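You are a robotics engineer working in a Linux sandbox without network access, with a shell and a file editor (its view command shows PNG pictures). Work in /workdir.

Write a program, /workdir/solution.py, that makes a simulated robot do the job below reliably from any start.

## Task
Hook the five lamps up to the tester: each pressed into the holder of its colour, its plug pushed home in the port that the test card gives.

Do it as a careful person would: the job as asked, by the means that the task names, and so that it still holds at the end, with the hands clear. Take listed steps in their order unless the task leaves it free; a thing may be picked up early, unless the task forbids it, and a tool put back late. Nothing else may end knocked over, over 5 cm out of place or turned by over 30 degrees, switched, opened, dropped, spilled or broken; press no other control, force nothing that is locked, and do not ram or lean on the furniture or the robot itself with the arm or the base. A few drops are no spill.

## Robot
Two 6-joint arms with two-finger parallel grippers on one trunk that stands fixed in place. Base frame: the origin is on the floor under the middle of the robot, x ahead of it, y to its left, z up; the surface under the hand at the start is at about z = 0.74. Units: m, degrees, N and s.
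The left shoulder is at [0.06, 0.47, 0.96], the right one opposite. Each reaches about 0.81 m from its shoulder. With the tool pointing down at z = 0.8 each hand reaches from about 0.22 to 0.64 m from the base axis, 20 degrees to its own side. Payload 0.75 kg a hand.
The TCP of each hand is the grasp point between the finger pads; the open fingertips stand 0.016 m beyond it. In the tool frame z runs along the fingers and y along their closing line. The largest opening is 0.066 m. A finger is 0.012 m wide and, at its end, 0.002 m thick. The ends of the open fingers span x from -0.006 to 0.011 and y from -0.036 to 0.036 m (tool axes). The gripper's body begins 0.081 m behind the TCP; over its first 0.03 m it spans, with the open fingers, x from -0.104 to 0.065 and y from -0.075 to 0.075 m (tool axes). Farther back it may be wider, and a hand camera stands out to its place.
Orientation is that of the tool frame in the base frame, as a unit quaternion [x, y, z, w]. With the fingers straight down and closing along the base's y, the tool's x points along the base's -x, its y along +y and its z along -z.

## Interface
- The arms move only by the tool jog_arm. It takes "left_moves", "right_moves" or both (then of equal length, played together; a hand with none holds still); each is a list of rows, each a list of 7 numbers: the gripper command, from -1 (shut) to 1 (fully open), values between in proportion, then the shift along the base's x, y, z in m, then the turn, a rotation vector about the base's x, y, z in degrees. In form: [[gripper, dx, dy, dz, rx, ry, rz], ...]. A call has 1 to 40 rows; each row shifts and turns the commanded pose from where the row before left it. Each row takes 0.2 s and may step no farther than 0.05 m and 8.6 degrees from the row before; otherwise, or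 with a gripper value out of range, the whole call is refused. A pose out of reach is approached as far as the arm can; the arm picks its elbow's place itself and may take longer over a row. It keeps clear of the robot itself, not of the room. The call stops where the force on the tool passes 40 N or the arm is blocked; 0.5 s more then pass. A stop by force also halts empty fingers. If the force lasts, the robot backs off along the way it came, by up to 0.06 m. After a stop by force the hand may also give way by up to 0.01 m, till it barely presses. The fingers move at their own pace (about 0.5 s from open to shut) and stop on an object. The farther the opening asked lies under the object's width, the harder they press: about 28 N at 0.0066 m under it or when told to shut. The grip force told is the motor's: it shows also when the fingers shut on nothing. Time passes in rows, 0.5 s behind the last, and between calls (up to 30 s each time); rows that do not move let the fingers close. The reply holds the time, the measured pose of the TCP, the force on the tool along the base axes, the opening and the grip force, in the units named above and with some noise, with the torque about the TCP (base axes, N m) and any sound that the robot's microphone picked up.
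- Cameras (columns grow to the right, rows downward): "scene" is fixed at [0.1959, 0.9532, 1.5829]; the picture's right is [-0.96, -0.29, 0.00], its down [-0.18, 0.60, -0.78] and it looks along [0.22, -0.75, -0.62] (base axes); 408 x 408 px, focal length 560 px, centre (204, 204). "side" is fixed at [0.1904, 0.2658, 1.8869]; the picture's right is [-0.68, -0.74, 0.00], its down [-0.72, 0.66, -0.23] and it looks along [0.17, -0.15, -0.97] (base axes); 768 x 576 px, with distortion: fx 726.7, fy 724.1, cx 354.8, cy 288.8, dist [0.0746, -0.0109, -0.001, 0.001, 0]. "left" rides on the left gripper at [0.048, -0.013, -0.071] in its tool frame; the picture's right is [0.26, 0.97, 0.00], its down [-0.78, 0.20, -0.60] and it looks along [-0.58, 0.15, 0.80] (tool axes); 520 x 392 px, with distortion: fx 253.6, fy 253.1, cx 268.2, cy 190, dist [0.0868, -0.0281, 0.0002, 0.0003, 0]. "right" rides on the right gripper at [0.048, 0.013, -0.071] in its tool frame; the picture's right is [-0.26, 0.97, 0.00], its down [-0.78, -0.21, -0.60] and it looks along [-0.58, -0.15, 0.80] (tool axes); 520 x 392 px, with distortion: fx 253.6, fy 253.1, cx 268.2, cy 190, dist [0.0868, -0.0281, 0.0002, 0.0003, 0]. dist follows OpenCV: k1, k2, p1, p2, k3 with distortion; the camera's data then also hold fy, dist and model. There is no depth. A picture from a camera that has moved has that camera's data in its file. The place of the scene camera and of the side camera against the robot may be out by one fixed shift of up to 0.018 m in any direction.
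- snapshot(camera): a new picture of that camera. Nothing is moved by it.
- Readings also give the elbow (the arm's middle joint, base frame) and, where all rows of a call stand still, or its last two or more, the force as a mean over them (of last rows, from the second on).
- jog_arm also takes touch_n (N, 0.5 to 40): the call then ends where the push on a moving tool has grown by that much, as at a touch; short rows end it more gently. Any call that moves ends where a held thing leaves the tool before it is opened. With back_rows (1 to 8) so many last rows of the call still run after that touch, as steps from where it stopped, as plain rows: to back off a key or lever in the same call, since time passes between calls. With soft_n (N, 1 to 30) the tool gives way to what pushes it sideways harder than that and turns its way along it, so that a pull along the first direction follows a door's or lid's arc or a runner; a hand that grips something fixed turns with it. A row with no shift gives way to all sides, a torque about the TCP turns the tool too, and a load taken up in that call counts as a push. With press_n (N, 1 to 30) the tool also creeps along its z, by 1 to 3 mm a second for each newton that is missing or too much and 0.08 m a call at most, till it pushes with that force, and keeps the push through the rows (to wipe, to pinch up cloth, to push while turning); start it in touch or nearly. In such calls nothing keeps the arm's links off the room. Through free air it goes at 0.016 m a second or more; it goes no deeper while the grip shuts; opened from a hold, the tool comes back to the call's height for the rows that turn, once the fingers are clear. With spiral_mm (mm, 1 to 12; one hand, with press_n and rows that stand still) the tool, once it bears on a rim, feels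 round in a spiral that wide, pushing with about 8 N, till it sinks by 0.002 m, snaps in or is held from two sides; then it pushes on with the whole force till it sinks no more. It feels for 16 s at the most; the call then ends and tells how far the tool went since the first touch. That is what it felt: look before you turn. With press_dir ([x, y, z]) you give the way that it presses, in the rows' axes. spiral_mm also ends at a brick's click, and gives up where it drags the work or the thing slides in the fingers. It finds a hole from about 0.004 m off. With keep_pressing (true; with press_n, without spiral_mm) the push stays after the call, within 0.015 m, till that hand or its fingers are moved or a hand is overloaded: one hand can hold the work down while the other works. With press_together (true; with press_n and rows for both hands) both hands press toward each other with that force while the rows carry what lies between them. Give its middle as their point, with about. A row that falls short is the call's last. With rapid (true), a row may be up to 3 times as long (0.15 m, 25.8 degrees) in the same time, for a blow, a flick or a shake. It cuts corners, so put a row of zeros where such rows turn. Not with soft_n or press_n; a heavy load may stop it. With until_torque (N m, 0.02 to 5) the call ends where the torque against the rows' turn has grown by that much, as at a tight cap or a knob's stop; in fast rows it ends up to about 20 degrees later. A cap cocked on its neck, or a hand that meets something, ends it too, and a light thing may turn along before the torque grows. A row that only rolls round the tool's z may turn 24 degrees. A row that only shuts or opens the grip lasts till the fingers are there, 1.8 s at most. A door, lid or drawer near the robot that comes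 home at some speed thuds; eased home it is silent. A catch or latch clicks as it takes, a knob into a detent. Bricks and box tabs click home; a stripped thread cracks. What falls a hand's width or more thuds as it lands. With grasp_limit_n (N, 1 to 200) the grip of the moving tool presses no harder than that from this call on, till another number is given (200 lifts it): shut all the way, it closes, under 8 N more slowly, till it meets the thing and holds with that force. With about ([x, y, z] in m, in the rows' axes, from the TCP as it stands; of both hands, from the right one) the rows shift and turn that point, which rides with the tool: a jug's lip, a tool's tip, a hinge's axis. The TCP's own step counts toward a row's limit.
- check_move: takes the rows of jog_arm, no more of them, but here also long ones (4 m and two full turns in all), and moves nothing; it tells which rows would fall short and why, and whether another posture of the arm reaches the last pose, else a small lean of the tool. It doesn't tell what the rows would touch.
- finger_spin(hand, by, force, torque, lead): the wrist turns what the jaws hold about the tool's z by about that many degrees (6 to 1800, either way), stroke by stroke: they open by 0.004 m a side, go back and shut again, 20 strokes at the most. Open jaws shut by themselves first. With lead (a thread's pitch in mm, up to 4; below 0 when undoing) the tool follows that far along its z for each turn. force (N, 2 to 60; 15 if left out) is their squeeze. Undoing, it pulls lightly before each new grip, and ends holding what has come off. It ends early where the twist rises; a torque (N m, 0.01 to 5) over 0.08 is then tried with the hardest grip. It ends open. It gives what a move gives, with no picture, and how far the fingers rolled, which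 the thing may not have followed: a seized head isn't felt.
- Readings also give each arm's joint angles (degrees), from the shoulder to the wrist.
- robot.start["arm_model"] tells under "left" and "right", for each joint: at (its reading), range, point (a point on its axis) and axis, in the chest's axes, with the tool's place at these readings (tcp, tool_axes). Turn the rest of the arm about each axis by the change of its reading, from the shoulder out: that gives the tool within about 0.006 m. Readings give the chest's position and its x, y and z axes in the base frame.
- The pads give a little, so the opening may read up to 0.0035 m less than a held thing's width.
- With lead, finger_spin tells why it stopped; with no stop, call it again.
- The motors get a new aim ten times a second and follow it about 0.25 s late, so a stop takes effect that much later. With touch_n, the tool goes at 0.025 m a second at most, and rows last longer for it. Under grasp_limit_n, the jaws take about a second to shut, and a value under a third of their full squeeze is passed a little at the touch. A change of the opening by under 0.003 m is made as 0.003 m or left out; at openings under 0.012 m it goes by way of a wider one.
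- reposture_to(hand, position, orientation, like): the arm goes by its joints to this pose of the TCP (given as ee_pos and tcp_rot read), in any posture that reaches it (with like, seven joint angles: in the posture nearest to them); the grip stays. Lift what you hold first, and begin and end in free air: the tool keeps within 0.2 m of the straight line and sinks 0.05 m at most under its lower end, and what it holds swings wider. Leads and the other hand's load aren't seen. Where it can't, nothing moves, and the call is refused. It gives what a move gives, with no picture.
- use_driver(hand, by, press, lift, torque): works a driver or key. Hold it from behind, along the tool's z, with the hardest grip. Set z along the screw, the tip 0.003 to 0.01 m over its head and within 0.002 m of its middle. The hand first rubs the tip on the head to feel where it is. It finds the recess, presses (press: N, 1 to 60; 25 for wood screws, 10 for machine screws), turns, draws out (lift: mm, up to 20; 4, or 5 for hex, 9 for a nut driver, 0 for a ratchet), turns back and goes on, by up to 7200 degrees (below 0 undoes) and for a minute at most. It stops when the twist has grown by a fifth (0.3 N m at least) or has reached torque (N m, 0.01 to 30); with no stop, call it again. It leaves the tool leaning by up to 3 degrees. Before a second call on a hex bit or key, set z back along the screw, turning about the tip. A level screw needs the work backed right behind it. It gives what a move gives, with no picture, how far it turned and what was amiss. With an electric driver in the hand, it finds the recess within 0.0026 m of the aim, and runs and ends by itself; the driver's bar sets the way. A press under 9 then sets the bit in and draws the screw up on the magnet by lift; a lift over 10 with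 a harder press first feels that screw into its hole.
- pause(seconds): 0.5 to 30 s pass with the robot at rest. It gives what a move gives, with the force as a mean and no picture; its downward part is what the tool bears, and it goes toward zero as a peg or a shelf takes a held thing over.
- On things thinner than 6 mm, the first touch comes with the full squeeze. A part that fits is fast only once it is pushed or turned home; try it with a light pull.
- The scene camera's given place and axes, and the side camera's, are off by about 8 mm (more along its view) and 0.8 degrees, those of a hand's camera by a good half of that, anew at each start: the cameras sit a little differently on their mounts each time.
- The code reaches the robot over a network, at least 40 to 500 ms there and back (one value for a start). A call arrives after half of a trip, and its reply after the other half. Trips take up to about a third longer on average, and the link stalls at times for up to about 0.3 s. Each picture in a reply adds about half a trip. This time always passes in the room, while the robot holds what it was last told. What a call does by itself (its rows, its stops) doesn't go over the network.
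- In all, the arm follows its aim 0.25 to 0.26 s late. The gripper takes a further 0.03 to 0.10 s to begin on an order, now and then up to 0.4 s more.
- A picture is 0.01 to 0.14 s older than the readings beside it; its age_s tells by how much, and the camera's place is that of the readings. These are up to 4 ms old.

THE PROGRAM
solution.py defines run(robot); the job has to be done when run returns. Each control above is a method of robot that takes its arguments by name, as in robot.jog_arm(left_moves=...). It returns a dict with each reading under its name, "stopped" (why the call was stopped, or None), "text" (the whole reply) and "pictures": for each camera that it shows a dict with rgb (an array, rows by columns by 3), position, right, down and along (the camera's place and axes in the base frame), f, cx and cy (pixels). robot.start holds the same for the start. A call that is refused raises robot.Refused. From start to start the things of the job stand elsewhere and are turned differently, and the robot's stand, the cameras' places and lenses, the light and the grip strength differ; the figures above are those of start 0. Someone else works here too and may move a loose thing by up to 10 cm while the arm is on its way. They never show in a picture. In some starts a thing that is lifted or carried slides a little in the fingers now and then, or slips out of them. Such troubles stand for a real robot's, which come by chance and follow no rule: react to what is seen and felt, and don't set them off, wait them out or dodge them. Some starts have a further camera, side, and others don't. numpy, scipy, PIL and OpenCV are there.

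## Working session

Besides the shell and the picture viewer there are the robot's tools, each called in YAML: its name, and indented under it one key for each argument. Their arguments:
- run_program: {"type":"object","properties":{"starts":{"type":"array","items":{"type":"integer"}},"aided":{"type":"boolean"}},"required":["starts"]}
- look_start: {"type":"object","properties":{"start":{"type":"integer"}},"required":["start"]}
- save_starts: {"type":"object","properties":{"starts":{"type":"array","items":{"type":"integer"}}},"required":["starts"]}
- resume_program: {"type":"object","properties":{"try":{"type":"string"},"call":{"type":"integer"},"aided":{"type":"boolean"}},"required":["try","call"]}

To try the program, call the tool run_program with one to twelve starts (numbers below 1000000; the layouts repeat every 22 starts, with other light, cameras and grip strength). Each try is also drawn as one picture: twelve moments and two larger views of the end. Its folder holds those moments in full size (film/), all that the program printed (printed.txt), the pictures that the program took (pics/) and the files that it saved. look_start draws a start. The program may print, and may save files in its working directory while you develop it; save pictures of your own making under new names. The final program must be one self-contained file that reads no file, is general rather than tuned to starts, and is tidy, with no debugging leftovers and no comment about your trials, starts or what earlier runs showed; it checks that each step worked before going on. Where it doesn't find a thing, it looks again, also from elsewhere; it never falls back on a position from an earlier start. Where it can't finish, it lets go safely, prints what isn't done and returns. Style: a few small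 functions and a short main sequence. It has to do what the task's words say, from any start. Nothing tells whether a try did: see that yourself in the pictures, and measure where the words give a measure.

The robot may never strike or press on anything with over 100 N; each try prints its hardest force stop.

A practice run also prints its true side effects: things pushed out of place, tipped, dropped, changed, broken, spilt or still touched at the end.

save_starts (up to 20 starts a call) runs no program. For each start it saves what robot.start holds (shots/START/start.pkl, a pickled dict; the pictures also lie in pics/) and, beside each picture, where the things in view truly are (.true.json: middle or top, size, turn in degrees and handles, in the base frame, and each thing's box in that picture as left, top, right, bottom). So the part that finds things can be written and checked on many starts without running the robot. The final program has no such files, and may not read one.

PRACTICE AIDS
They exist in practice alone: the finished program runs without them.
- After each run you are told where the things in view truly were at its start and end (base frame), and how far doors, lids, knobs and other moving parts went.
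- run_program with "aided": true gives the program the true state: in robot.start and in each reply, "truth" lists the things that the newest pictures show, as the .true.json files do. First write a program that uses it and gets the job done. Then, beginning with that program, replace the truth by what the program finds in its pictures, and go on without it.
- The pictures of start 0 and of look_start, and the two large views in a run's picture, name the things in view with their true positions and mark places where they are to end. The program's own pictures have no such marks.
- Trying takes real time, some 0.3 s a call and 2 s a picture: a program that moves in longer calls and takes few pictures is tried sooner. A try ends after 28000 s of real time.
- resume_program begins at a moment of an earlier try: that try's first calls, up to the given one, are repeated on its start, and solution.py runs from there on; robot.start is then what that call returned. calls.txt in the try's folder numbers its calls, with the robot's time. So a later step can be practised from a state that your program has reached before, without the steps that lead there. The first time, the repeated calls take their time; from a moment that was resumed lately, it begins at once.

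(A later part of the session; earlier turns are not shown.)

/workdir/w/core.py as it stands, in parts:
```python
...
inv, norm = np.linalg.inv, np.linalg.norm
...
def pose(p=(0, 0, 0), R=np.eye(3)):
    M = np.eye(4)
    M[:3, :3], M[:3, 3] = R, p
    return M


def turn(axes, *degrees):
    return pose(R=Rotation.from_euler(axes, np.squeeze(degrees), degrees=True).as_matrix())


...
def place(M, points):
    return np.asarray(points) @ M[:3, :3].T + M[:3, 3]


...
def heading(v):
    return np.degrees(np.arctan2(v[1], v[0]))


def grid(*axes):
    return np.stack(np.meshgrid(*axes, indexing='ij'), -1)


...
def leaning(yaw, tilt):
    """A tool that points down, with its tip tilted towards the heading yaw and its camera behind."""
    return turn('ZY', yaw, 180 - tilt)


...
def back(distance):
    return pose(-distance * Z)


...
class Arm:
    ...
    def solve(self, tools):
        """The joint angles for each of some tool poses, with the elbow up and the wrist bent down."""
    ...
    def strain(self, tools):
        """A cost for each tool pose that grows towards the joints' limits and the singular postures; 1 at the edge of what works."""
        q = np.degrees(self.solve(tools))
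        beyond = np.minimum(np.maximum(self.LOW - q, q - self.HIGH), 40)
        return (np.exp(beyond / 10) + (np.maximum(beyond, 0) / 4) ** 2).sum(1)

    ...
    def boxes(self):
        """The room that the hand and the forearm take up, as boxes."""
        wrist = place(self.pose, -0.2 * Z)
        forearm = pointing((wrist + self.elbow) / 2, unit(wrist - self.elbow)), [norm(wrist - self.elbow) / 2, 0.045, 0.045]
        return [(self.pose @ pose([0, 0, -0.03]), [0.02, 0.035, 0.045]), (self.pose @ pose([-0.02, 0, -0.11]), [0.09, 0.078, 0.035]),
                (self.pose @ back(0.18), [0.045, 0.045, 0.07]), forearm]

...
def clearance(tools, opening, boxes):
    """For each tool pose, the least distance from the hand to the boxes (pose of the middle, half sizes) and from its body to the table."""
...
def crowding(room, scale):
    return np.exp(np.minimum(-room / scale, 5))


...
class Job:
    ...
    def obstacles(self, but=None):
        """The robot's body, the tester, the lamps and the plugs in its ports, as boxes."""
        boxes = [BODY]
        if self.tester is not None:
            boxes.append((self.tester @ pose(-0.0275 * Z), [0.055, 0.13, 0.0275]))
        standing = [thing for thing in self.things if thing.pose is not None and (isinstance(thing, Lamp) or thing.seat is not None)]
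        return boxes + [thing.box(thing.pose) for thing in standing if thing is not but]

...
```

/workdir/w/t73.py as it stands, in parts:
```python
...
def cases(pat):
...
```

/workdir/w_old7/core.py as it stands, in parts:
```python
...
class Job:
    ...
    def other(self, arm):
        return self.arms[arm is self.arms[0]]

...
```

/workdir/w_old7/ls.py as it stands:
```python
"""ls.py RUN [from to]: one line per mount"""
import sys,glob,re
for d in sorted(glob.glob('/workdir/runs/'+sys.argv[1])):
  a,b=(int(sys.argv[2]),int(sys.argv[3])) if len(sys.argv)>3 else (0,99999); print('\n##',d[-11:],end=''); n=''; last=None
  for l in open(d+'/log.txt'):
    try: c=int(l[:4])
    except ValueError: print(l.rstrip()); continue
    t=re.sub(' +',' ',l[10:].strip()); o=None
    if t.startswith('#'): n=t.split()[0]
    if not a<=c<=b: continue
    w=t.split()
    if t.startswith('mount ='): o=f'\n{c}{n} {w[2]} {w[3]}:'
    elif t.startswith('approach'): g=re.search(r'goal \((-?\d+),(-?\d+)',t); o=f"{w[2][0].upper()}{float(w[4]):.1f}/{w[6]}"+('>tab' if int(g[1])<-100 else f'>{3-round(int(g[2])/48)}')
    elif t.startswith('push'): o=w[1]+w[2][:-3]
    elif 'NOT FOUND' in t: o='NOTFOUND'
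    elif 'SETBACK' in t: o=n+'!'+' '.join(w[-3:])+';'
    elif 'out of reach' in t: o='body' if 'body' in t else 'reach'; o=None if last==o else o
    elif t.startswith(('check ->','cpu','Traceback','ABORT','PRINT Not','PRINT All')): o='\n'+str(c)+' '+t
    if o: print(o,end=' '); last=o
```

```bash
cd /workdir/w && cat > t87.py <<'E'
from t73 import *
C=[c for p in ('043*','039*') for c in cases(p) if abs(c[4])>.06 and c[4]*c[3].shoulder[1]>0 and c[0][9:] in ('158','164','166','142','144','162')]
for nm,xs,ys,yaws,tilts,rolls in [
 ('now',[-.035,.035],np.arange(-0.108, 0.11, 0.024),[-35,-18,0,18,35],[25,42,55],[-95,-70,-35,0,35,70,95]),
 ('spots',[-.035,.04],np.linspace(-0.117, 0.117, 10),[-35,-18,0,18,35],[25,42,55],[-95,-70,-35,0,35,70,95]),
 ('tilt',[-.035,.035],np.arange(-0.108, 0.11, 0.024),[-35,-18,0,18,35],[25,42,55,65],[-95,-70,-35,0,35,70,95]),
 ('fine',[-.035,.035],np.arange(-0.108, 0.11, 0.024),np.arange(-48,49,12),[25,42,55],np.arange(-105,106,15)),
 ('fine+tilt',[-.035,.035],np.arange(-0.108, 0.11, 0.024),np.arange(-48,49,12),[25,42,55,65],np.arange(-105,106,15)),
 ]:
  print(nm)
  for run,name,job,arm,y,T0,T1 in C:
    busy=[(T1@inv(T0)@M,h) for M,h in arm.other.boxes()]; job.tester=T1; self=job
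    for t in job.things:
        if t.seat is not None: t.pose=T1@t.seat
    spots = grid(xs,ys, [0]).reshape(-1, 3)
    outward = heading(place(self.tester, y * Y) - arm.shoulder)
    L=grid(yaws,tilts,rolls).reshape(-1, 3)
    leans = [leaning(outward + yaw, tilt) @ turn('Z', roll) @ back(0.017) for yaw, tilt, roll in L]
    tools = np.array([pose(spot + 0.012 * Z) @ leans for spot in place(self.tester, spots)]).reshape(-1, 4, 4)
    a,b,c=arm.strain(tools), crowding(clearance(tools, 0, self.obstacles()), 0.005), clearance(tools, 0, busy)
    costs=a+b+crowding(c - 0.012, 0.008); d=np.repeat(abs(spots[:, 1] - y),len(leans))
    f=lambda i:f'{costs[i]:.1f}={a[i]:.1f}+{b[i]:.1f}+({c[i]*1000:.0f}mm) d{d[i]*1000:.0f} x{spots[i//len(leans),0]*1000:.0f} {L[i%len(leans)]} q{np.degrees(arm.solve(tools[i:i+1])[0]).round()}'
    print('  ',run[9:],f(costs.argmin()))
E
python3 t87.py; grep -h "brace" ../runs/043_start162/log.txt ../runs/043_start174/log.txt | cut -c1-150 | head -40
```

```text
now
   158 3.3=0.8+0.2+(5mm) d12 x35 [-35  42 -70] q[40. 59. 51. 42. 47.  0.]
   162 1.1=0.5+0.1+(18mm) d12 x35 [-35  55 -95] q[35. 53. 68. 71. 41. -4.]
   164 5.5=3.1+0.5+(7mm) d12 x35 [-35  55 -70] q[ 38.  67.  43.  60.  45. -13.]
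   166 11.0=2.0+0.2+(-5mm) d12 x35 [-18  55 -70] q[38. 65. 43. 49. 30.  9.]
   142 4.9=3.3+0.7+(12mm) d12 x35 [-35  55 -70] q[ 38.  67.  42.  59.  45. -13.]
   144 6.0=2.0+0.2+(1mm) d12 x35 [-18  55 -70] q[38. 65. 43. 49. 30.  9.]
spots
   158 2.3=0.7+0.2+(9mm) d21 x40 [-35  55 -70] q[ 36.  57.  62.  69.  43. -27.]
   162 0.8=0.5+0.2+(28mm) d21 x40 [-35  42 -70] q[36. 54. 59. 44. 46. -4.]
   164 6.6=3.1+2.5+(12mm) d21 x40 [-35  55 -70] q[ 37.  67.  43.  60.  46. -14.]
   166 6.7=1.5+0.2+(-1mm) d21 x40 [-18  55 -70] q[37. 63. 46. 51. 29.  6.]
   142 5.6=1.0+0.6+(1mm) d21 x40 [-18  55 -70] q[ 41.  58.  60.  68.  25. -13.]
   144 3.9=1.5+0.2+(6mm) d21 x40 [-18  55 -70] q[37. 63. 46. 51. 29.  6.]
tilt
   158 2.4=0.8+0.1+(9mm) d12 x35 [-35  65 -95] q[ 36.  59.  65.  88.  45. -19.]
   162 0.9=0.5+0.2+(28mm) d12 x35 [-35  65 -95] q[ 33.  55.  72.  90.  45. -23.]
   164 5.5=3.1+0.5+(7mm) d12 x35 [-35  55 -70] q[ 38.  67.  43.  60.  45. -13.]
   166 7.9=1.6+2.0+(0mm) d12 x35 [-18  65 -95] q[37. 63. 52. 85. 25. -2.]
   142 4.9=3.3+0.7+(12mm) d12 x35 [-35  55 -70] q[ 38.  67.  42.  59.  45. -13.]
   144 5.8=1.6+1.9+(6mm) d12 x35 [-18  65 -95] q[37. 64. 52. 85. 25. -2.]
fine
   158 2.3=0.7+0.2+(9mm) d12 x35 [-36  55 -75] q[ 37.  58.  60.  68.  43. -21.]
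   162 0.9=0.5+0.2+(26mm) d12 x35 [-36  55 -75] q[ 35.  54.  67.  70.  43. -24.]
   164 5.7=3.7+0.5+(9mm) d12 x35 [-36  55 -75] q[37. 67. 41. 59. 47. -8.]
   166 7.8=1.4+0.2+(-3mm) d12 x35 [-12  55 -75] q[39. 62. 48. 44. 23. 21.]
   142 6.1=4.0+0.6+(9mm) d12 x35 [-36  55 -75] q[37. 68. 41. 59. 47. -8.]
   144 6.1=4.7+0.2+(10mm) d12 x35 [-24  55 -75] q[36. 68. 35. 49. 38. 11.]
fine+tilt
   158 1.7=0.8+0.2+(15mm) d12 x35 [-36  65 -90] q[ 36.  60.  64.  86.  46. -23.]
   162 0.9=0.4+0.1+(22mm) d12 x35 [-24  65 -90] q[ 36.  51.  81. 106.  35. -38.]
   164 5.6=4.0+0.4+(11mm) d12 x35 [-36  65 -90] q[ 36.  68.  47.  79.  46. -12.]
   166 6.4=3.1+1.1+(6mm) d12 x35 [-24  65 -90] q[35. 67. 46. 78. 33. -2.]
   142 3.3=1.1+0.5+(8mm) d12 x35 [-24  65 -75] q[ 39.  61.  61.  94.  32. -37.]
   144 5.7=3.1+1.8+(14mm) d12 x35 [-24  65 -90] q[35. 67. 46. 78. 33. -2.]
  78   198     brace -7.0 F [-7.8  9.2 15.2] at [ 32. 123.   7.] [38. 54. 60. 43. 43. -3.]
  79   200     brace -13.0 F [-5.9  5.8 20.7] at [ 32. 123.   7.] [38. 54. 60. 42. 43. -3.]
  80   201     brace -19.0 F [-3.1  2.8 28. ] at [ 32. 123.   7.] [38. 54. 60. 42. 43. -3.]
  86   214    brace 0.0 F [ 2.3 -1.1 -6.1] at [ 39. 100.  19.] [38. 54. 59. 40. 45.  1.]
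 179   412     brace -7.0 F [-5.4  5.3 11.6] at [-37.  54.   2.] [45. 55. 68. 71. 38. -5.]
 180   413     brace -13.0 F [ 8.  -8.3 15.7] at [-37.  54.   1.] [45. 55. 68. 71. 38. -5.]
 181   414     brace -19.0 F [ 3.5 -6.3 22.4] at [-37.  54.   1.] [45. 55. 68. 70. 38. -5.]
 182   416     brace -24.6461127736265 F [ 1.4 -3.5 30.4] at [-37.  54.   1.] [45. 55. 68. 70. 38. -5.]
 188   428    brace 0.0 F [ 1.6 -0.6 -6.1] at [-39.  32.  23.] [45. 53. 69. 69. 39. -1.]
 264   600     brace -7.0 F [-2.  -0.6 11.4] at [ 26. -77.   3.] [ 18.  39. 104.  88.  44. -61.]
 265   602     brace -13.0 F [ 0.8  0.2 19. ] at [ 26. -77.   3.] [ 18.  39. 104.  88.  44. -62.]
 266   603     brace -19.0 F [ 0.9  3.2 22.5] at [ 26. -77.   3.] [ 18.  39. 104.  88.  44. -61.]
 267   604     brace -25.0 F [ 4.9  5.9 28.2] at [ 26. -77.   3.] [ 18.  39. 104.  88.  44. -61.]
 274   618    brace 0.0 F [ 8.9  3.9 -7.7] at [ 41. -65.  22.] [ 18.  36. 104.  84.  45. -56.]
 356   802     brace -7.0 F [-4.4  5.6 11.2] at [-42.  52.   4.] [ 48.  50.  78.  86.  24. -10.]
 357   804     brace -13.0 F [-3.   2.7 18.4] at [-42.  53.   3.] [ 48.  50.  78.  86.  24. -10.]
 358   805     brace -19.0 F [ 6.3 -7.8 22.6] at [-42.  52.   3.] [ 48.  50.  78.  86.  24. -11.]
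 359   806     brace -23.850480290111584 F [ 11.1 -12.4  25.8] at [-42.  52.   2.] [ 48.  50.  78.  87.  24. -12.]
 365   819    brace 0.0 F [ 0.2  0.3 -6.8] at [-35.  34.  20.] [48. 49. 78. 80. 24. -2.]
 431   954     brace -7.0 F [-6.6  6.9 15. ] at [ 30. 124.   2.] [35. 56. 66. 69. 42. -5.]
 432   955     brace -13.0 F [-3.2  2.3 20.5] at [ 30. 124.   1.] [35. 56. 66. 69. 43. -6.]
 433   957     brace -19.0 F [ 9.9 -8.1 23.8] at [ 30. 124.   1.] [35. 56. 66. 68. 42. -6.]
 440   973    brace 0.0 F [-0.5 -0.5 -5.8] at [ 35. 100.  16.] [35. 54. 67. 67. 43. -1.]
  67   181     brace -7.0 F [-8.8  6.3 20. ] at [ 34. 124.  16.] [ 36.  59.  60.  68.  41. -26.]
  68   183     brace -13.0 F [-4.2  3.9 26.8] at [ 34. 124.  16.] [ 36.  59.  59.  68.  41. -26.]
  74   196    brace 0.0 F [ 6.1 -4.6 -6.7] at [ 37. 120.  13.] [ 36.  58.  60.  65.  42. -22.]
 158   396     brace -7.0 F [-5.8  7.6 18.8] at [-40.  52.  12.] [48. 55. 67. 76. 22.  2.]
 159   398     brace -13.0 F [-1.9  2.6 25.2] at [-40.  52.  12.] [48. 55. 67. 77. 22.  1.]
 160   399     brace -17.396719477875422 F [-4.   3.5 30.6] at [-40.  52.  12.] [48. 55. 67. 76. 22.  2.]
 166   413    brace 0.0 F [-0.1 -1.  -5.8] at [-30.  57.   5.] [49. 54. 68. 70. 22. 10.]
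 254   619     brace -7.0 F [-3.3  5.8 19.4] at [-36.  75.  14.] [43. 58. 62. 70. 40. -3.]
 255   621     brace -13.0 F [-6.1  5.6 26.7] at [-36.  75.  14.] [43. 58. 62. 69. 40. -3.]
 261   633    brace 0.0 F [10.  -9.6 -6.2] at [-26.  78.  13.] [43. 56. 63. 67. 40.  1.]
 326   795     brace -7.0 F [-4.   3.5 19.4] at [-37. 123.  15.] [ 40.  51.  77.  78.  39. -15.]
 327   797     brace -13.0 F [-8.1  5.6 27. ] at [-37. 123.  15.] [ 40.  51.  77.  78.  39. -15.]
 332   807    brace 0.0 F [ 3.2 -2.9 -7.4] at [-26. 125.  15.] [40. 49. 77. 74. 39. -9.]
 391   942     brace -7.0 F [-11.4   9.5  20.7] at [ 33. 122.  15.] [35. 60. 57. 66. 44.  0.]
 392   944     brace -11.353606859944218 F [-5.6  4.9 25.9] at [ 33. 123.  15.] [35. 60. 56. 65. 44.  0.]
 393   945     brace -14.72178874201874 F [-5.7  5.1 30.1] at [ 33. 123.  15.] [35. 60. 56. 65. 44. -0.]
 398   956    brace 0.0 F [ 1.4 -0.7 -5.5] at [ 40. 120.   8.] [35. 60. 57. 63. 45.  4.]
```

```bash
cd /workdir && cp w/devsol.py solution.py && cat solution.py
```

```text
import sys; sys.path.insert(0,'/workdir/w')
import dev
def run(robot): dev.main(robot)
```

run_program:
  starts: [242,243,245,248,249,253,257,259,261,263,254,252]
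  aided: true

```text
start 242: the program ran to its end; ended at 964 s after 443 calls; force stops 1, the hardest at 40 N; side effects: none; picture: runs/052_start242/film.png
truly, at the start (base frame, m): orange lamp lead middle [0.454, 0.211, 0.747]; orange plate lamp middle [0.582, 0.267, 0.774], turned -88.0 degrees; orange lamp plug middle [0.42, 0.06, 0.746], turned -89.0 degrees; red lamp lead middle [0.446, -0.164, 0.747]; red plate lamp middle [0.598, -0.191, 0.774], turned -91.0 degrees; red lamp plug middle [0.376, -0.042, 0.746], turned -98.0 degrees; white lamp lead middle [0.412, 0.363, 0.747]; white plate lamp middle [0.578, 0.377, 0.774], turned -88.0 degrees; white lamp plug middle [0.302, 0.276, 0.746], turned 65.0 degrees; blue lamp lead middle [0.431, -0.236, 0.747]; blue plate lamp middle [0.597, -0.246, 0.774], turned -91.0 degrees; blue lamp plug middle [0.319, -0.151, 0.746], turned 122.0 degrees; green lamp lead middle [0.429, 0.292, 0.747]; green plate lamp middle [0.58, 0.322, 0.774], turned -88.0 degrees; green lamp plug middle [0.361, 0.168, 0.746], turned -80.0 degrees; lamp tester middle [0.533, 0.048, 0.768], turned -90.0 degrees
truly, at the end (base frame, m): orange lamp lead middle [0.442, 0.071, 0.767]; orange plate lamp middle [0.532, 0.144, 0.807], turned -87.0 degrees; orange lamp plug middle [0.462, 0.048, 0.767], turned -92.0 degrees; red lamp lead middle [0.46, 0.128, 0.763]; red plate lamp middle [0.533, 0.096, 0.807], turned -60.0 degrees; red lamp plug middle [0.463, 0.143, 0.766], turned 25.0 degrees; white lamp lead middle [0.425, 0.031, 0.766]; white plate lamp middle [0.533, 0.048, 0.807], turned -116.0 degrees; white lamp plug middle [0.464, -0.049, 0.766], turned -87.0 degrees; blue lamp lead middle [0.421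, 0.011, 0.765]; blue plate lamp middle [0.533, 0.0, 0.807], turned -67.0 degrees; blue lamp plug middle [0.462, 0.095, 0.767], turned -16.0 degrees; green lamp lead middle [0.45, 0.029, 0.765]; green plate lamp middle [0.533, -0.048, 0.807], turned -116.0 degrees; green lamp plug middle [0.465, -0.001, 0.766], turned -84.0 degrees; fixings packet middle [0.385, 0.52, 0.75], turned -4.0 degrees

start 243: the program ran to its end; ended at 1788 s after 851 calls; force stops 0; side effects: lamp white plug is still touched; picture: runs/052_start243/film.png
truly, at the start (base frame, m): orange lamp lead middle [0.413, 0.131, 0.747]; orange plate lamp middle [0.553, 0.13, 0.774], turned -112.0 degrees; orange lamp plug middle [0.321, 0.006, 0.746], turned -113.0 degrees; red lamp lead middle [0.402, -0.268, 0.747]; red plate lamp middle [0.553, -0.299, 0.774], turned -93.0 degrees; red lamp plug middle [0.335, -0.144, 0.746], turned -99.0 degrees; white lamp lead middle [0.437, 0.286, 0.747]; white plate lamp middle [0.594, 0.232, 0.774], turned -112.0 degrees; white lamp plug middle [0.3, 0.252, 0.746], turned 41.0 degrees; blue lamp lead middle [0.385, -0.339, 0.747]; blue plate lamp middle [0.551, -0.354, 0.774], turned -93.0 degrees; blue lamp plug middle [0.275, -0.251, 0.746], turned 120.0 degrees; green lamp lead middle [0.422, 0.215, 0.747]; green plate lamp middle [0.573, 0.181, 0.774], turned -112.0 degrees; green lamp plug middle [0.31, 0.129, 0.746], turned -104.0 degrees; lamp tester middle [0.496, -0.068, 0.768], turned -86.0 degrees
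truly, at the end (base frame, m): orange lamp lead middle [0.395, 0.023, 0.764]; orange plate lamp middle [0.49, 0.028, 0.807], turned -132.0 degrees; orange lamp plug middle [0.427, -0.072, 0.766], turned -86.0 degrees; red lamp lead middle [0.382, -0.038, 0.763]; red plate lamp middle [0.493, -0.02, 0.807], turned -65.0 degrees; red lamp plug middle [0.422, 0.023, 0.766], turned -94.0 degrees; white lamp lead middle [0.441, -0.145, 0.793]; white plate lamp middle [0.496, -0.068, 0.807], turned -125.0 degrees; white lamp plug middle [0.428, -0.169, 0.767], turned 94.0 degrees; blue lamp lead middle [0.396, -0.114, 0.781]; blue plate lamp middle [0.499, -0.116, 0.807], turned -70.0 degrees; blue lamp plug middle [0.425, -0.025, 0.766], turned 132.0 degrees; green lamp lead middle [0.406, -0.116, 0.775]; green plate lamp middle [0.502, -0.164, 0.807], turned -126.0 degrees; green lamp plug middle [0.431, -0.12, 0.766], turned 4.0 degrees; lamp tester middle [0.496, -0.068, 0.768], turned -86.0 degrees
truly, parts that move: brown kit mailer right inner wall turns from 90 (shut) to 0 (open) degrees: 0 at the start, 0 to 0 on the way, 0 at the end

start 245: the program ran to its end; ended at 935 s after 426 calls; force stops 0; side effects: none; picture: runs/052_start245/film.png
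truly, at the start (base frame, m): orange lamp lead middle [0.401, 0.196, 0.747]; orange plate lamp middle [0.527, 0.258, 0.774], turned -85.0 degrees; orange lamp plug middle [0.374, 0.044, 0.746], turned -87.0 degrees; red lamp lead middle [0.394, -0.197, 0.747]; red plate lamp middle [0.542, -0.242, 0.774], turned -98.0 degrees; red lamp plug middle [0.339, -0.068, 0.746], turned -105.0 degrees; white lamp lead middle [0.353, 0.346, 0.747]; white plate lamp middle [0.518, 0.367, 0.774], turned -85.0 degrees; white lamp plug middle [0.246, 0.254, 0.746], turned 67.0 degrees; blue lamp lead middle [0.371, -0.267, 0.747]; blue plate lamp middle [0.535, -0.297, 0.774], turned -98.0 degrees; blue lamp plug middle [0.27, -0.169, 0.746], turned 115.0 degrees; green lamp lead middle [0.372, 0.275, 0.747]; green plate lamp middle [0.522, 0.313, 0.774], turned -85.0 degrees; green lamp plug middle [0.31, 0.149, 0.746], turned -78.0 degrees; lamp tester middle [0.521, -0.002, 0.768], turned -107.0 degrees
truly, at the end (base frame, m): orange lamp lead middle [0.437, 0.11, 0.766]; orange plate lamp middle [0.55, 0.09, 0.807], turned -121.0 degrees; orange lamp plug middle [0.456, 0.019, 0.766], turned 72.0 degrees; red lamp lead middle [0.432, 0.052, 0.77]; red plate lamp middle [0.535, 0.044, 0.807], turned -64.0 degrees; red lamp plug middle [0.485, 0.11, 0.766], turned 70.0 degrees; white lamp lead middle [0.413, 0.016, 0.765]; white plate lamp middle [0.521, -0.002, 0.807], turned -127.0 degrees; white lamp plug middle [0.427, -0.073, 0.766], turned -104.0 degrees; blue lamp lead middle [0.413, 0.024, 0.767]; blue plate lamp middle [0.506, -0.048, 0.807], turned -86.0 degrees; blue lamp plug middle [0.47, 0.064, 0.766], turned -130.0 degrees; green lamp lead middle [0.418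, 0.008, 0.774]; green plate lamp middle [0.492, -0.094, 0.807], turned -148.0 degrees; green lamp plug middle [0.441, -0.027, 0.766], turned -112.0 degrees; fixings packet middle [0.335, 0.47, 0.75], turned -4.0 degrees

start 248: the program ran to its end; ended at 954 s after 435 calls; force stops 0; side effects: none; picture: runs/052_start248/film.png
truly, at the start (base frame, m): orange lamp lead middle [0.386, 0.071, 0.747]; orange plate lamp middle [0.505, 0.146, 0.774], turned -79.0 degrees; orange lamp plug middle [0.375, -0.083, 0.746], turned -81.0 degrees; red lamp lead middle [0.371, -0.197, 0.747]; red plate lamp middle [0.512, -0.26, 0.774], turned -105.0 degrees; red lamp plug middle [0.332, -0.061, 0.746], turned -112.0 degrees; white lamp lead middle [0.323, 0.215, 0.747]; white plate lamp middle [0.484, 0.254, 0.774], turned -79.0 degrees; white lamp plug middle [0.226, 0.113, 0.746], turned 73.0 degrees; blue lamp lead middle [0.34, -0.263, 0.747]; blue plate lamp middle [0.498, -0.313, 0.774], turned -105.0 degrees; blue lamp plug middle [0.251, -0.153, 0.746], turned 108.0 degrees; green lamp lead middle [0.349, 0.147, 0.747]; green plate lamp middle [0.495, 0.2, 0.774], turned -79.0 degrees; green lamp plug middle [0.301, 0.015, 0.746], turned -72.0 degrees; lamp tester middle [0.507, -0.058, 0.768], turned -102.0 degrees
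truly, at the end (base frame, m): orange lamp lead middle [0.409, 0.038, 0.764]; orange plate lamp middle [0.527, 0.036, 0.807], turned -105.0 degrees; orange lamp plug middle [0.44, -0.043, 0.766], turned -99.0 degrees; red lamp lead middle [0.404, 0.013, 0.765]; red plate lamp middle [0.517, -0.011, 0.807], turned -76.0 degrees; red lamp plug middle [0.46, 0.051, 0.766], turned -105.0 degrees; white lamp lead middle [0.432, -0.077, 0.781]; white plate lamp middle [0.507, -0.057, 0.807], turned -120.0 degrees; white lamp plug middle [0.419, -0.137, 0.766], turned -11.0 degrees; blue lamp lead middle [0.389, -0.047, 0.765]; blue plate lamp middle [0.497, -0.104, 0.807], turned -92.0 degrees; blue lamp plug middle [0.45, 0.004, 0.766], turned -110.0 degrees; green lamp lead middle [0.408, -0.071, 0.762]; green plate lamp middle [0.487, -0.151, 0.807], turned -121.0 degrees; green lamp plug middle [0.429, -0.089, 0.766], turned -109.0 degrees; brown kit mailer right inner wall middle [0.365, 0.508, 0.741], turned to 0.0 degrees (shut 90.0, open 0.0)
truly, parts that move: brown kit mailer right inner wall turns from 90 (shut) to 0 (open) degrees: 0 at the start, 0 to 0 on the way, 0 at the end

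start 249: the program ran to its end; ended at 895 s after 415 calls; force stops 1, the hardest at 56 N; side effects: none; picture: runs/052_start249/film.png
truly, at the start (base frame, m): orange lamp lead middle [0.352, 0.174, 0.747]; orange plate lamp middle [0.471, 0.25, 0.774], turned -79.0 degrees; orange lamp plug middle [0.342, 0.02, 0.746], turned -80.0 degrees; red lamp lead middle [0.319, -0.159, 0.747]; red plate lamp middle [0.473, -0.178, 0.774], turned -88.0 degrees; red lamp plug middle [0.243, -0.04, 0.746], turned -95.0 degrees; white lamp lead middle [0.288, 0.319, 0.747]; white plate lamp middle [0.45, 0.358, 0.774], turned -79.0 degrees; white lamp plug middle [0.192, 0.215, 0.746], turned 73.0 degrees; blue lamp lead middle [0.308, -0.231, 0.747]; blue plate lamp middle [0.475, -0.233, 0.774], turned -88.0 degrees; blue lamp plug middle [0.192, -0.152, 0.746], turned 125.0 degrees; green lamp lead middle [0.315, 0.25, 0.747]; green plate lamp middle [0.46, 0.304, 0.774], turned -79.0 degrees; green lamp plug middle [0.267, 0.118, 0.746], turned -71.0 degrees; lamp rack middle [0.46, 0.304, 0.751], turned -79.0 degrees
truly, at the end (base frame, m): orange lamp lead middle [0.391, 0.115, 0.762]; orange plate lamp middle [0.502, 0.132, 0.807], turned -89.0 degrees; orange lamp plug middle [0.432, 0.037, 0.766], turned 53.0 degrees; red lamp lead middle [0.383, 0.09, 0.769]; red plate lamp middle [0.501, 0.084, 0.807], turned -71.0 degrees; red lamp plug middle [0.433, 0.133, 0.766], turned 91.0 degrees; white lamp lead middle [0.395, 0.02, 0.762]; white plate lamp middle [0.501, 0.036, 0.807], turned -99.0 degrees; white lamp plug middle [0.431, -0.059, 0.766], turned -89.0 degrees; blue lamp lead middle [0.387, 0.011, 0.765]; blue plate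 lamp middle [0.5, -0.012, 0.807], turned -72.0 degrees; blue lamp plug middle [0.432, 0.085, 0.766], turned -93.0 degrees; green lamp lead middle [0.401, 0.015, 0.771]; green plate lamp middle [0.5, -0.06, 0.807], turned -118.0 degrees; green lamp plug middle [0.431, -0.012, 0.766], turned -83.0 degrees; gold bolt pot middle [0.375, -0.545, 0.769], turned 21.0 degrees

start 253: the program ran to its end; ended at 1018 s after 441 calls; force stops 1, the hardest at 42 N; side effects: none; picture: runs/052_start253/film.png
truly, at the start (base frame, m): orange lamp lead middle [0.372, 0.08, 0.747]; orange plate lamp middle [0.506, 0.122, 0.774], turned -94.0 degrees; orange lamp plug middle [0.322, -0.066, 0.746], turned -96.0 degrees; red lamp lead middle [0.325, -0.298, 0.747]; red plate lamp middle [0.479, -0.28, 0.774], turned -74.0 degrees; red lamp plug middle [0.222, -0.202, 0.746], turned -81.0 degrees; white lamp lead middle [0.348, 0.236, 0.747]; white plate lamp middle [0.514, 0.232, 0.774], turned -94.0 degrees; white lamp plug middle [0.228, 0.162, 0.746], turned 58.0 degrees; blue lamp lead middle [0.332, -0.371, 0.747]; blue plate lamp middle [0.494, -0.332, 0.774], turned -74.0 degrees; blue lamp plug middle [0.2, -0.323, 0.746], turned 139.0 degrees; green lamp lead middle [0.356, 0.163, 0.747]; green plate lamp middle [0.51, 0.177, 0.774], turned -94.0 degrees; green lamp plug middle [0.275, 0.048, 0.746], turned -87.0 degrees; lamp rack middle [0.487, -0.306, 0.751], turned -74.0 degrees
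truly, at the end (base frame, m): orange lamp lead middle [0.355, -0.018, 0.766]; orange plate lamp middle [0.458, 0.0, 0.807], turned -106.0 degrees; orange lamp plug middle [0.406, -0.105, 0.766], turned 98.0 degrees; red lamp lead middle [0.378, -0.067, 0.77]; red plate lamp middle [0.466, -0.047, 0.807], turned -46.0 degrees; red lamp plug middle [0.39, -0.01, 0.766], turned -4.0 degrees; white lamp lead middle [0.403, -0.143, 0.777]; white plate lamp middle [0.473, -0.094, 0.807], turned -127.0 degrees; white lamp plug middle [0.42, -0.2, 0.766], turned -81.0 degrees; blue lamp lead middle [0.368, -0.133, 0.766]; blue plate lamp middle [0.481, -0.142, 0.807], turned -45.0 degrees; blue lamp plug middle [0.398, -0.057, 0.765], turned 177.0 degrees; green lamp lead middle [0.401, -0.134, 0.767]; green plate lamp middle [0.488, -0.189, 0.807], turned -118.0 degrees; green lamp plug middle [0.412, -0.153, 0.765], turned -71.0 degrees; brown kit mailer right outer wall middle [0.315, 0.527, 0.741], turned to 0.0 degrees (shut 90.0, open 0.0)
truly, parts that move: brown kit mailer right outer wall turns from 90 (shut) to 0 (open) degrees: 0 at the start, 0 to 0 on the way, 0 at the end; brown kit mailer right wall top turns from 90 (shut) to 0 (open) degrees: 0 at the start, 0 to 0 on the way, 0 at the end

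start 257: the program ran to its end; ended at 1009 s after 453 calls; force stops 0; side effects: none; picture: runs/052_start257/film.png
truly, at the start (base frame, m): orange lamp lead middle [0.42, 0.223, 0.747]; orange plate lamp middle [0.54, 0.295, 0.774], turned -81.0 degrees; orange lamp plug middle [0.405, 0.07, 0.746], turned -82.0 degrees; red lamp lead middle [0.41, -0.21, 0.747]; red plate lamp middle [0.558, -0.252, 0.774], turned -97.0 degrees; red lamp plug middle [0.352, -0.081, 0.746], turned -104.0 degrees; white lamp lead middle [0.36, 0.369, 0.747]; white plate lamp middle [0.523, 0.404, 0.774], turned -81.0 degrees; white lamp plug middle [0.261, 0.269, 0.746], turned 72.0 degrees; blue lamp lead middle [0.388, -0.279, 0.747]; blue plate lamp middle [0.552, -0.307, 0.774], turned -97.0 degrees; blue lamp plug middle [0.285, -0.184, 0.746], turned 116.0 degrees; green lamp lead middle [0.385, 0.3, 0.747]; green plate lamp middle [0.532, 0.349, 0.774], turned -81.0 degrees; green lamp plug middle [0.333, 0.169, 0.746], turned -73.0 degrees; lamp tester middle [0.501, 0.01, 0.768], turned -95.0 degrees
truly, at the end (base frame, m): orange lamp lead middle [0.394, 0.11, 0.763]; orange plate lamp middle [0.507, 0.107, 0.807], turned -101.0 degrees; orange lamp plug middle [0.422, 0.026, 0.766], turned 79.0 degrees; red lamp lead middle [0.403, 0.094, 0.766]; red plate lamp middle [0.498, 0.06, 0.807], turned -63.0 degrees; red lamp plug middle [0.439, 0.12, 0.766], turned -109.0 degrees; white lamp lead middle [0.404, -0.007, 0.775]; white plate lamp middle [0.49, 0.013, 0.807], turned -121.0 degrees; white lamp plug middle [0.405, -0.069, 0.766], turned -100.0 degrees; blue lamp lead middle [0.372, 0.007, 0.773]; blue plate lamp middle [0.481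, -0.034, 0.807], turned -80.0 degrees; blue lamp plug middle [0.431, 0.073, 0.765], turned -109.0 degrees; green lamp lead middle [0.357, -0.037, 0.772]; green plate lamp middle [0.472, -0.081, 0.807], turned -86.0 degrees; green lamp plug middle [0.413, -0.022, 0.766], turned 85.0 degrees; fixings packet middle [0.285, 0.47, 0.75], turned -4.0 degrees

start 259: the program ran to its end; ended at 953 s after 395 calls; force stops 0; side effects: none; picture: runs/052_start259/film.png
truly, at the start (base frame, m): orange lamp lead middle [0.353, 0.231, 0.747]; orange plate lamp middle [0.476, 0.3, 0.774], turned -82.0 degrees; orange lamp plug middle [0.334, 0.078, 0.746], turned -84.0 degrees; red lamp lead middle [0.327, -0.127, 0.747]; red plate lamp middle [0.476, -0.169, 0.774], turned -96.0 degrees; red lamp plug middle [0.269, 0.001, 0.746], turned -103.0 degrees; white lamp lead middle [0.298, 0.379, 0.747]; white plate lamp middle [0.462, 0.409, 0.774], turned -82.0 degrees; white lamp plug middle [0.196, 0.282, 0.746], turned 70.0 degrees; blue lamp lead middle [0.306, -0.197, 0.747]; blue plate lamp middle [0.47, -0.224, 0.774], turned -96.0 degrees; blue lamp plug middle [0.202, -0.102, 0.746], turned 117.0 degrees; green lamp lead middle [0.321, 0.309, 0.747]; green plate lamp middle [0.469, 0.354, 0.774], turned -82.0 degrees; green lamp plug middle [0.265, 0.18, 0.746], turned -75.0 degrees; lamp tester middle [0.487, 0.051, 0.768], turned -81.0 degrees
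truly, at the end (base frame, m): orange lamp lead middle [0.363, 0.113, 0.765]; orange plate lamp middle [0.471, 0.145, 0.807], turned -82.0 degrees; orange lamp plug middle [0.419, 0.04, 0.766], turned 99.0 degrees; red lamp lead middle [0.389, 0.084, 0.775]; red plate lamp middle [0.479, 0.098, 0.807], turned -68.0 degrees; red lamp plug middle [0.404, 0.134, 0.766], turned -100.0 degrees; white lamp lead middle [0.405, -0.032, 0.772]; white plate lamp middle [0.487, 0.051, 0.807], turned -64.0 degrees; white lamp plug middle [0.434, -0.055, 0.766], turned 104.0 degrees; blue lamp lead middle [0.379, 0.007, 0.765]; blue plate lamp middle [0.494, 0.003, 0.807], turned -58.0 degrees; blue lamp plug middle [0.412, 0.087, 0.766], turned -83.0 degrees; green lamp lead middle [0.376, -0.037, 0.781]; green plate lamp middle [0.502, -0.044, 0.807], turned -82.0 degrees; green lamp plug middle [0.427, -0.008, 0.766], turned 98.0 degrees; gold bolt pot middle [0.375, -0.545, 0.769], turned 21.0 degrees

start 261: the program ran to its end; ended at 968 s after 395 calls; force stops 1, the hardest at 40 N; side effects: none; picture: runs/052_start261/film.png
truly, at the start (base frame, m): orange lamp lead middle [0.378, 0.118, 0.747]; orange plate lamp middle [0.514, 0.154, 0.774], turned -97.0 degrees; orange lamp plug middle [0.322, -0.025, 0.746], turned -98.0 degrees; red lamp lead middle [0.383, -0.247, 0.747]; red plate lamp middle [0.536, -0.272, 0.774], turned -90.0 degrees; red lamp plug middle [0.311, -0.126, 0.746], turned -97.0 degrees; white lamp lead middle [0.361, 0.275, 0.747]; white plate lamp middle [0.527, 0.264, 0.774], turned -97.0 degrees; white lamp plug middle [0.238, 0.206, 0.746], turned 56.0 degrees; blue lamp lead middle [0.37, -0.319, 0.747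]; blue plate lamp middle [0.536, -0.327, 0.774], turned -90.0 degrees; blue lamp plug middle [0.256, -0.236, 0.746], turned 123.0 degrees; green lamp lead middle [0.366, 0.202, 0.747]; green plate lamp middle [0.52, 0.209, 0.774], turned -97.0 degrees; green lamp plug middle [0.28, 0.09, 0.746], turned -89.0 degrees; lamp rack middle [0.52, 0.209, 0.751], turned -97.0 degrees
truly, at the end (base frame, m): orange lamp lead middle [0.407, 0.059, 0.767]; orange plate lamp middle [0.524, 0.053, 0.807], turned -117.0 degrees; orange lamp plug middle [0.438, -0.027, 0.766], turned -96.0 degrees; red lamp lead middle [0.401, 0.027, 0.766]; red plate lamp middle [0.514, 0.006, 0.807], turned -63.0 degrees; red lamp plug middle [0.457, 0.067, 0.766], turned -102.0 degrees; white lamp lead middle [0.436, -0.051, 0.787]; white plate lamp middle [0.504, -0.041, 0.807], turned -148.0 degrees; white lamp plug middle [0.418, -0.12, 0.766], turned 77.0 degrees; blue lamp lead middle [0.394, -0.042, 0.764]; blue plate lamp middle [0.495, -0.088, 0.807], turned -78.0 degrees; blue lamp plug middle [0.447, 0.02, 0.766], turned -104.0 degrees; green lamp lead middle [0.401, -0.063, 0.763]; green plate lamp middle [0.485, -0.135, 0.807], turned -116.0 degrees; green lamp plug middle [0.427, -0.074, 0.766], turned -119.0 degrees; brown kit mailer right inner wall middle [0.365, 0.508, 0.741], turned to 0.0 degrees (shut 90.0, open 0.0)
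truly, parts that move: brown kit mailer right inner wall turns from 90 (shut) to 0 (open) degrees: 0 at the start, 0 to 0 on the way, 0 at the end

start 263: the program ran to its end; ended at 984 s after 427 calls; force stops 0; side effects: none; picture: runs/052_start263/film.png
truly, at the start (base frame, m): orange lamp lead middle [0.348, 0.202, 0.747]; orange plate lamp middle [0.487, 0.22, 0.774], turned -104.0 degrees; orange lamp plug middle [0.273, 0.067, 0.746], turned -106.0 degrees; red lamp lead middle [0.373, -0.183, 0.747]; red plate lamp middle [0.522, -0.228, 0.774], turned -97.0 degrees; red lamp plug middle [0.318, -0.054, 0.746], turned -104.0 degrees; white lamp lead middle [0.351, 0.359, 0.747]; white plate lamp middle [0.514, 0.326, 0.774], turned -104.0 degrees; white lamp plug middle [0.22, 0.307, 0.746], turned 48.0 degrees; blue lamp lead middle [0.351, -0.253, 0.747]; blue plate lamp middle [0.515, -0.282, 0.774], turned -97.0 degrees; blue lamp plug middle [0.249, -0.156, 0.746], turned 116.0 degrees; green lamp lead middle [0.346, 0.286, 0.747]; green plate lamp middle [0.5, 0.273, 0.774], turned -104.0 degrees; green lamp plug middle [0.246, 0.187, 0.746], turned -97.0 degrees; lamp tester middle [0.505, 0.002, 0.768], turned -89.0 degrees
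truly, at the end (base frame, m): orange lamp lead middle [0.39, 0.082, 0.769]; orange plate lamp middle [0.503, 0.098, 0.807], turned -112.0 degrees; orange lamp plug middle [0.437, 0.0, 0.766], turned -83.0 degrees; red lamp lead middle [0.389, 0.046, 0.764]; red plate lamp middle [0.504, 0.05, 0.807], turned -63.0 degrees; red lamp plug middle [0.435, 0.096, 0.766], turned -91.0 degrees; white lamp lead middle [0.415, -0.054, 0.772]; white plate lamp middle [0.505, 0.002, 0.807], turned -142.0 degrees; white lamp plug middle [0.439, -0.095, 0.767], turned 27.0 degrees; blue lamp lead middle [0.393, -0.024, 0.763]; blue plate lamp middle [0.506, -0.046, 0.807], turned -76.0 degrees; blue lamp plug middle [0.436, 0.048, 0.766], turned -94.0 degrees; green lamp lead middle [0.422, -0.03, 0.782]; green plate lamp middle [0.507, -0.094, 0.807], turned -116.0 degrees; green lamp plug middle [0.438, -0.048, 0.766], turned -60.0 degrees; fixings packet middle [0.285, 0.47, 0.75], turned -4.0 degrees

start 254: the program ran to its end; ended at 1297 s after 486 calls; force stops 0; side effects: none; picture: runs/052_start254/film.png
truly, at the start (base frame, m): orange lamp lead middle [0.438, 0.05, 0.747]; orange plate lamp middle [0.578, 0.063, 0.774], turned -106.0 degrees; orange lamp plug middle [0.359, -0.083, 0.746], turned -108.0 degrees; red lamp lead middle [0.505, -0.309, 0.747]; red plate lamp middle [0.648, -0.369, 0.774], turned -104.0 degrees; red lamp plug middle [0.463, -0.174, 0.746], turned -111.0 degrees; white lamp lead middle [0.447, 0.207, 0.747]; white plate lamp middle [0.608, 0.169, 0.774], turned -106.0 degrees; white lamp plug middle [0.314, 0.159, 0.746], turned 46.0 degrees; blue lamp lead middle [0.475, -0.376, 0.747]; blue plate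 lamp middle [0.635, -0.422, 0.774], turned -104.0 degrees; blue lamp plug middle [0.384, -0.268, 0.746], turned 109.0 degrees; green lamp lead middle [0.439, 0.134, 0.747]; green plate lamp middle [0.593, 0.116, 0.774], turned -106.0 degrees; green lamp plug middle [0.337, 0.038, 0.746], turned -98.0 degrees; brown kit mailer middle [0.415, 0.64, 0.741], turned -90.0 degrees
truly, at the end (base frame, m): orange lamp lead middle [0.477, -0.096, 0.776]; orange plate lamp middle [0.552, -0.069, 0.807], turned -128.0 degrees; orange lamp plug middle [0.505, -0.177, 0.766], turned -10.0 degrees; red lamp lead middle [0.446, -0.133, 0.763]; red plate lamp middle [0.562, -0.116, 0.807], turned -81.0 degrees; red lamp plug middle [0.484, -0.083, 0.766], turned -168.0 degrees; white lamp lead middle [0.468, -0.196, 0.767]; white plate lamp middle [0.572, -0.163, 0.807], turned -124.0 degrees; white lamp plug middle [0.524, -0.271, 0.766], turned 103.0 degrees; blue lamp lead middle [0.464, -0.193, 0.761]; blue plate lamp middle [0.581, -0.21, 0.807], turned -88.0 degrees; blue lamp plug middle [0.494, -0.13, 0.766], turned -163.0 degrees; green lamp lead middle [0.469, -0.248, 0.768]; green plate lamp middle [0.591, -0.257, 0.807], turned -85.0 degrees; green lamp plug middle [0.514, -0.224, 0.766], turned -77.0 degrees; brown kit mailer right front ear middle [0.323, 0.485, 0.741], turned to -0.0 degrees (shut 90.0, open 0.0)
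truly, parts that move: brown kit mailer right front ear turns from 90 (shut) to 0 (open) degrees: -0 at the start, -0 to -0 on the way, -0 at the end

start 252: the program ran to its end; ended at 957 s after 437 calls; force stops 0; side effects: none; picture: runs/052_start252/film.png
truly, at the start (base frame, m): orange lamp lead middle [0.411, -0.034, 0.747]; orange plate lamp middle [0.543, 0.016, 0.774], turned -91.0 degrees; orange lamp plug middle [0.369, -0.182, 0.746], turned -92.0 degrees; red lamp lead middle [0.468, -0.357, 0.747]; red plate lamp middle [0.623, -0.36, 0.774], turned -82.0 degrees; red lamp plug middle [0.38, -0.248, 0.746], turned -89.0 degrees; white lamp lead middle [0.378, 0.121, 0.747]; white plate lamp middle [0.545, 0.126, 0.774], turned -91.0 degrees; white lamp plug middle [0.263, 0.04, 0.746], turned 61.0 degrees; blue lamp lead middle [0.466, -0.43, 0.747]; blue plate lamp middle [0.631, -0.414, 0.774], turned -82.0 degrees; blue lamp plug middle [0.341, -0.364, 0.746], turned 131.0 degrees; green lamp lead middle [0.39, 0.048, 0.747]; green plate lamp middle [0.544, 0.071, 0.774], turned -91.0 degrees; green lamp plug middle [0.316, -0.071, 0.746], turned -83.0 degrees; lamp rack middle [0.544, 0.071, 0.751], turned -91.0 degrees
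truly, at the end (base frame, m): orange lamp lead middle [0.384, -0.091, 0.769]; orange plate lamp middle [0.501, -0.071, 0.807], turned -127.0 degrees; orange lamp plug middle [0.424, -0.161, 0.766], turned -89.0 degrees; red lamp lead middle [0.383, -0.119, 0.769]; red plate lamp middle [0.496, -0.119, 0.807], turned -85.0 degrees; red lamp plug middle [0.432, -0.065, 0.766], turned 85.0 degrees; white lamp lead middle [0.374, -0.196, 0.767]; white plate lamp middle [0.492, -0.167, 0.807], turned -116.0 degrees; white lamp plug middle [0.415, -0.256, 0.766], turned 86.0 degrees; blue lamp lead middle [0.373, -0.174, 0.771]; blue plate lamp middle [0.488, -0.215, 0.807], turned -100.0 degrees; blue lamp plug middle [0.428, -0.113, 0.766], turned 168.0 degrees; green lamp lead middle [0.388, -0.192, 0.767]; green plate lamp middle [0.484, -0.262, 0.807], turned -153.0 degrees; green lamp plug middle [0.42, -0.209, 0.766], turned 85.0 degrees; brown kit mailer right front ear middle [0.273, 0.485, 0.741], turned to -0.0 degrees (shut 90.0, open 0.0)
truly, parts that move: brown kit mailer right front ear turns from 90 (shut) to 0 (open) degrees: -0 at the start, -0 to -0 on the way, -0 at the end
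```

```bash
cd /workdir && cp w/good_051.py solution.py; python3 w/ls.py '052*' | tr '\n' '|' | sed 's/|##/\n##/g; s/|[0-9]*#[0-9]* / | /g; s/ lamp:/L/g; s/ plug:/P/g; s/  */ /g'
```

```text
## 52_start242 | greenL L2.4/140>5 SNAP13 | greenP L1.2/25>4 SNAP11 | orangeL L0.6/115>1 LAID SNAP18 | orangeP L0.8/30>3 SNAP18 | redL R1.7/135>4 L1.6/135>2 LAID SNAP16 | redP L1.6/20>1 SNAP9 | whiteL L1.1/125>3 LAID SNAP9 | whiteP L2.4/25>5 SNAP13 | blueL R1.7/135>4 #72STOP FAIL24 L2.3/135>4 SNAP13 | blueP R0.9/25>tab L1.1/20>2 SNAP18 |442 check -> [] |443 PRINT All five lamps are hooked up. |443 cpu 147 
## 52_start243 | redL R0.9/120>2 SNAP11 | redP R0.8/30>1 SNAP20 | greenL L1.7/120>1 R1.2/130>5 reach LAID SNAP11 | greenP R0.6/25>4 SNAP13 | orangeL L1.4/120>1 LAID SNAP11 | orangeP L1.8/25>3 SNAP17 | whiteL L2.2/140>3 LAID #57miss FAIL25 R0.8/115>3 FAIL24 R1.3/125>3 FAIL25 #66!where it was; #74THUD #77!where it was; #87!where it was; #98!where it was; #109!where it was; | blueL R0.6/115>4 LAID SNAP13 | blueP R1.9/25>2 SNAP13 |534 check -> ['white lamp', 'white plug'] | whiteL #128!where it was; #139!where it was; #149!where it was; #160!where it was; #172!where it was; #184!where it was; #195!where it was; R5.4/125>3 LAID #212miss #219miss #222miss FAIL25 |804 check -> ['white lamp', 'white plug'] | whiteL R3.4/125>3 SNAP6 | whiteP R0.5/25>5 |851 ABORT |851 cpu 385 
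## 52_start245 | orangeL L0.7/120>1 FAIL20 L1.5/130>1 SNAP13 | orangeP L0.8/30>3 SNAP11 | redL R2.1/135>2 LAID SNAP18 | redP L1.7/25>1 SNAP13 | blueL R0.9/115>4 LAID SNAP11 | blueP L1.2/20>2 SNAP13 | whiteL L1.8/130>3 LAID SNAP16 | whiteP L1.8/30>5 SNAP13 | greenL L2.1/140>5 FAIL22 R1.0/120>5 SNAP9 | greenP L1.1/25>4 SNAP15 |425 check -> [] |426 PRINT All five lamps are hooked up. |426 cpu 137 
## 52_start248 | redL R1.3/130>2 FAIL23 L1.9/135>2 SNAP13 | redP R1.9/30>1 #22miss SNAP13 | orangeL L0.9/125>1 SNAP13 | orangeP L1.7/30>3 SNAP11 | greenL L1.7/135>3 R0.9/120>5 LAID SNAP11 | greenP L2.2/30>4 SNAP13 | whiteL L1.7/135>3 LAID SNAP11 | whiteP R2.4/20>5 SNAP9 | blueL R0.9/120>4 LAID SNAP16 | blueP R1.6/25>2 SNAP13 |434 check -> [] |435 PRINT All five lamps are hooked up. |435 cpu 145 
## 52_start249 | orangeL L0.5/115>1 SNAP9 | orangeP L0.8/30>3 SNAP15 | whiteL L1.1/125>3 LAID SNAP16 | whiteP L2.1/25>5 SNAP11 | blueL R1.0/130>4 LAID SNAP16 | blueP R3.2/30>2 SNAP15 | redL R2.9/145>2 LAID #50miss #53STOP FAIL20 #54!in the fingers; L0.9/120>2 SNAP6 | redP L0.8/25>1 SNAP13 | greenL L2.3/135>5 SNAP18 | greenP L0.9/25>4 SNAP13 |414 check -> [] |415 PRINT All five lamps are hooked up. |415 cpu 167 
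## 52_start252 | redL R0.6/115>2 SNAP16 | redP R2.0/20>1 #24!reach the tester; SNAP13 | greenL R5.2/140>5 LAID FAIL25 R0.9/115>5 SNAP6 | greenP R0.6/25>4 SNAP13 | whiteL L5.8/140>1 R0.7/115>3 LAID SNAP11 | whiteP R1.0/25>5 #54!gripped 0.0353 0.0; R1.9/35>5 SNAP20 | orangeL R2.0/125>1 LAID SNAP16 | orangeP R0.7/25>3 SNAP11 | blueL R0.9/115>4 SNAP18 | blueP R0.9/25>2 SNAP13 |436 check -> [] |437 PRINT All five lamps are hooked up. |437 cpu 166 
## 52_start253 | greenL L0.9/120>1 R1.0/120>5 SNAP13 | greenP R0.7/30>4 SNAP11 | orangeL L0.8/120>1 SNAP13 | orangeP R1.4/20>3 SNAP13 | whiteL L2.2/140>3 LAID #42STOP SNAP22 | whiteP L0.7/180>tab R0.8/25>5 #50!gripped 0.0271 0.0013; R1.9/35>5 #53!gripped 0.066 0.0; L0.6/210>tab R3.7/20>5 SNAP15 | redL R0.8/115>2 LAID SNAP13 | redP R1.3/25>1 SNAP11 | blueL R0.8/115>4 LAID SNAP13 | blueP R1.6/25>2 SNAP13 |440 check -> [] |441 PRINT All five lamps are hooked up. |441 cpu 177 
## 52_start254 | redL R0.8/120>2 SNAP16 | redP R0.9/20>1 #25!reach the tester; SNAP9 | blueL R0.6/115>4 SNAP18 | blueP R0.6/25>2 SNAP13 | whiteL L5.8/145>1 R1.8/125>3 LAID SNAP20 | whiteP R1.0/20>5 FAIL13 R1.6/30>5 SNAP13 | greenL #59!where it was; L6.8/140>1 R1.4/125>5 LAID SNAP25 | greenP R0.7/25>4 SNAP15 | orangeL L4.2/145>1 reach LAID #84miss SNAP11 | orangeP R2.2/25>3 SNAP15 |485 check -> [] |486 PRINT All five lamps are hooked up. |486 cpu 178 
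## 52_start257 | orangeL L0.5/115>1 SNAP18 | orangeP L0.9/25>3 SNAP13 | redL R1.9/135>2 LAID SNAP9 | redP R0.7/180>tab L0.8/25>1 SNAP13 | whiteL L1.3/130>3 LAID SNAP22 | whiteP L2.2/35>5 #48miss #51miss #54miss #57miss SNAP20 | greenL L2.4/135>5 LAID SNAP23 | greenP L1.1/25>4 SNAP15 | blueL R1.8/135>4 SNAP20 | blueP R4.1/25>2 SNAP13 |452 check -> [] |453 PRINT All five lamps are hooked up. |453 cpu 153 
## 52_start259 | orangeL L0.5/115>1 SNAP16 | orangeP L0.8/30>3 SNAP11 | whiteL L1.1/115>3 LAID SNAP11 | whiteP L1.6/25>5 SNAP15 | blueL R1.1/120>4 LAID FAIL25 R1.8/130>4 SNAP4 | blueP R1.3/30>2 SNAP13 | redL R2.7/140>2 LAID SNAP9 | redP L1.5/25>1 SNAP15 | greenL L2.5/125>5 LAID SNAP11 | greenP L1.0/25>4 SNAP11 |394 check -> [] |395 PRINT All five lamps are hooked up. |395 cpu 132 
## 52_start261 | orangeL L0.7/120>1 SNAP11 | orangeP L1.0/30>3 SNAP13 | redL R2.0/130>2 LAID #25STOP SNAP21 | redP R2.4/30>1 SNAP15 | blueL R0.7/115>4 SNAP11 | blueP R1.4/25>2 SNAP15 | greenL L1.4/135>3 R1.1/125>5 SNAP11 | greenP R2.2/25>4 SNAP15 | whiteL L1.4/130>3 LAID SNAP13 | whiteP R1.1/25>5 SNAP11 |394 check -> [] |395 PRINT All five lamps are hooked up. |395 cpu 133 
## 52_start263 | redL R1.6/135>2 SNAP20 | redP R2.1/30>1 SNAP13 | orangeL L0.5/115>1 SNAP11 | orangeP L0.8/30>3 SNAP13 | blueL R0.7/120>4 SNAP11 | blueP R1.3/30>2 SNAP15 | greenL L1.2/130>3 R1.7/135>5 reach LAID FAIL25 R1.2/120>5 SNAP6 | greenP R1.4/25>4 SNAP11 | whiteL L1.2/125>3 LAID SNAP16 | whiteP R1.0/25>5 SNAP9 |426 check -> [] |427 PRINT All five lamps are hooked up. |427 cpu 132 
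```

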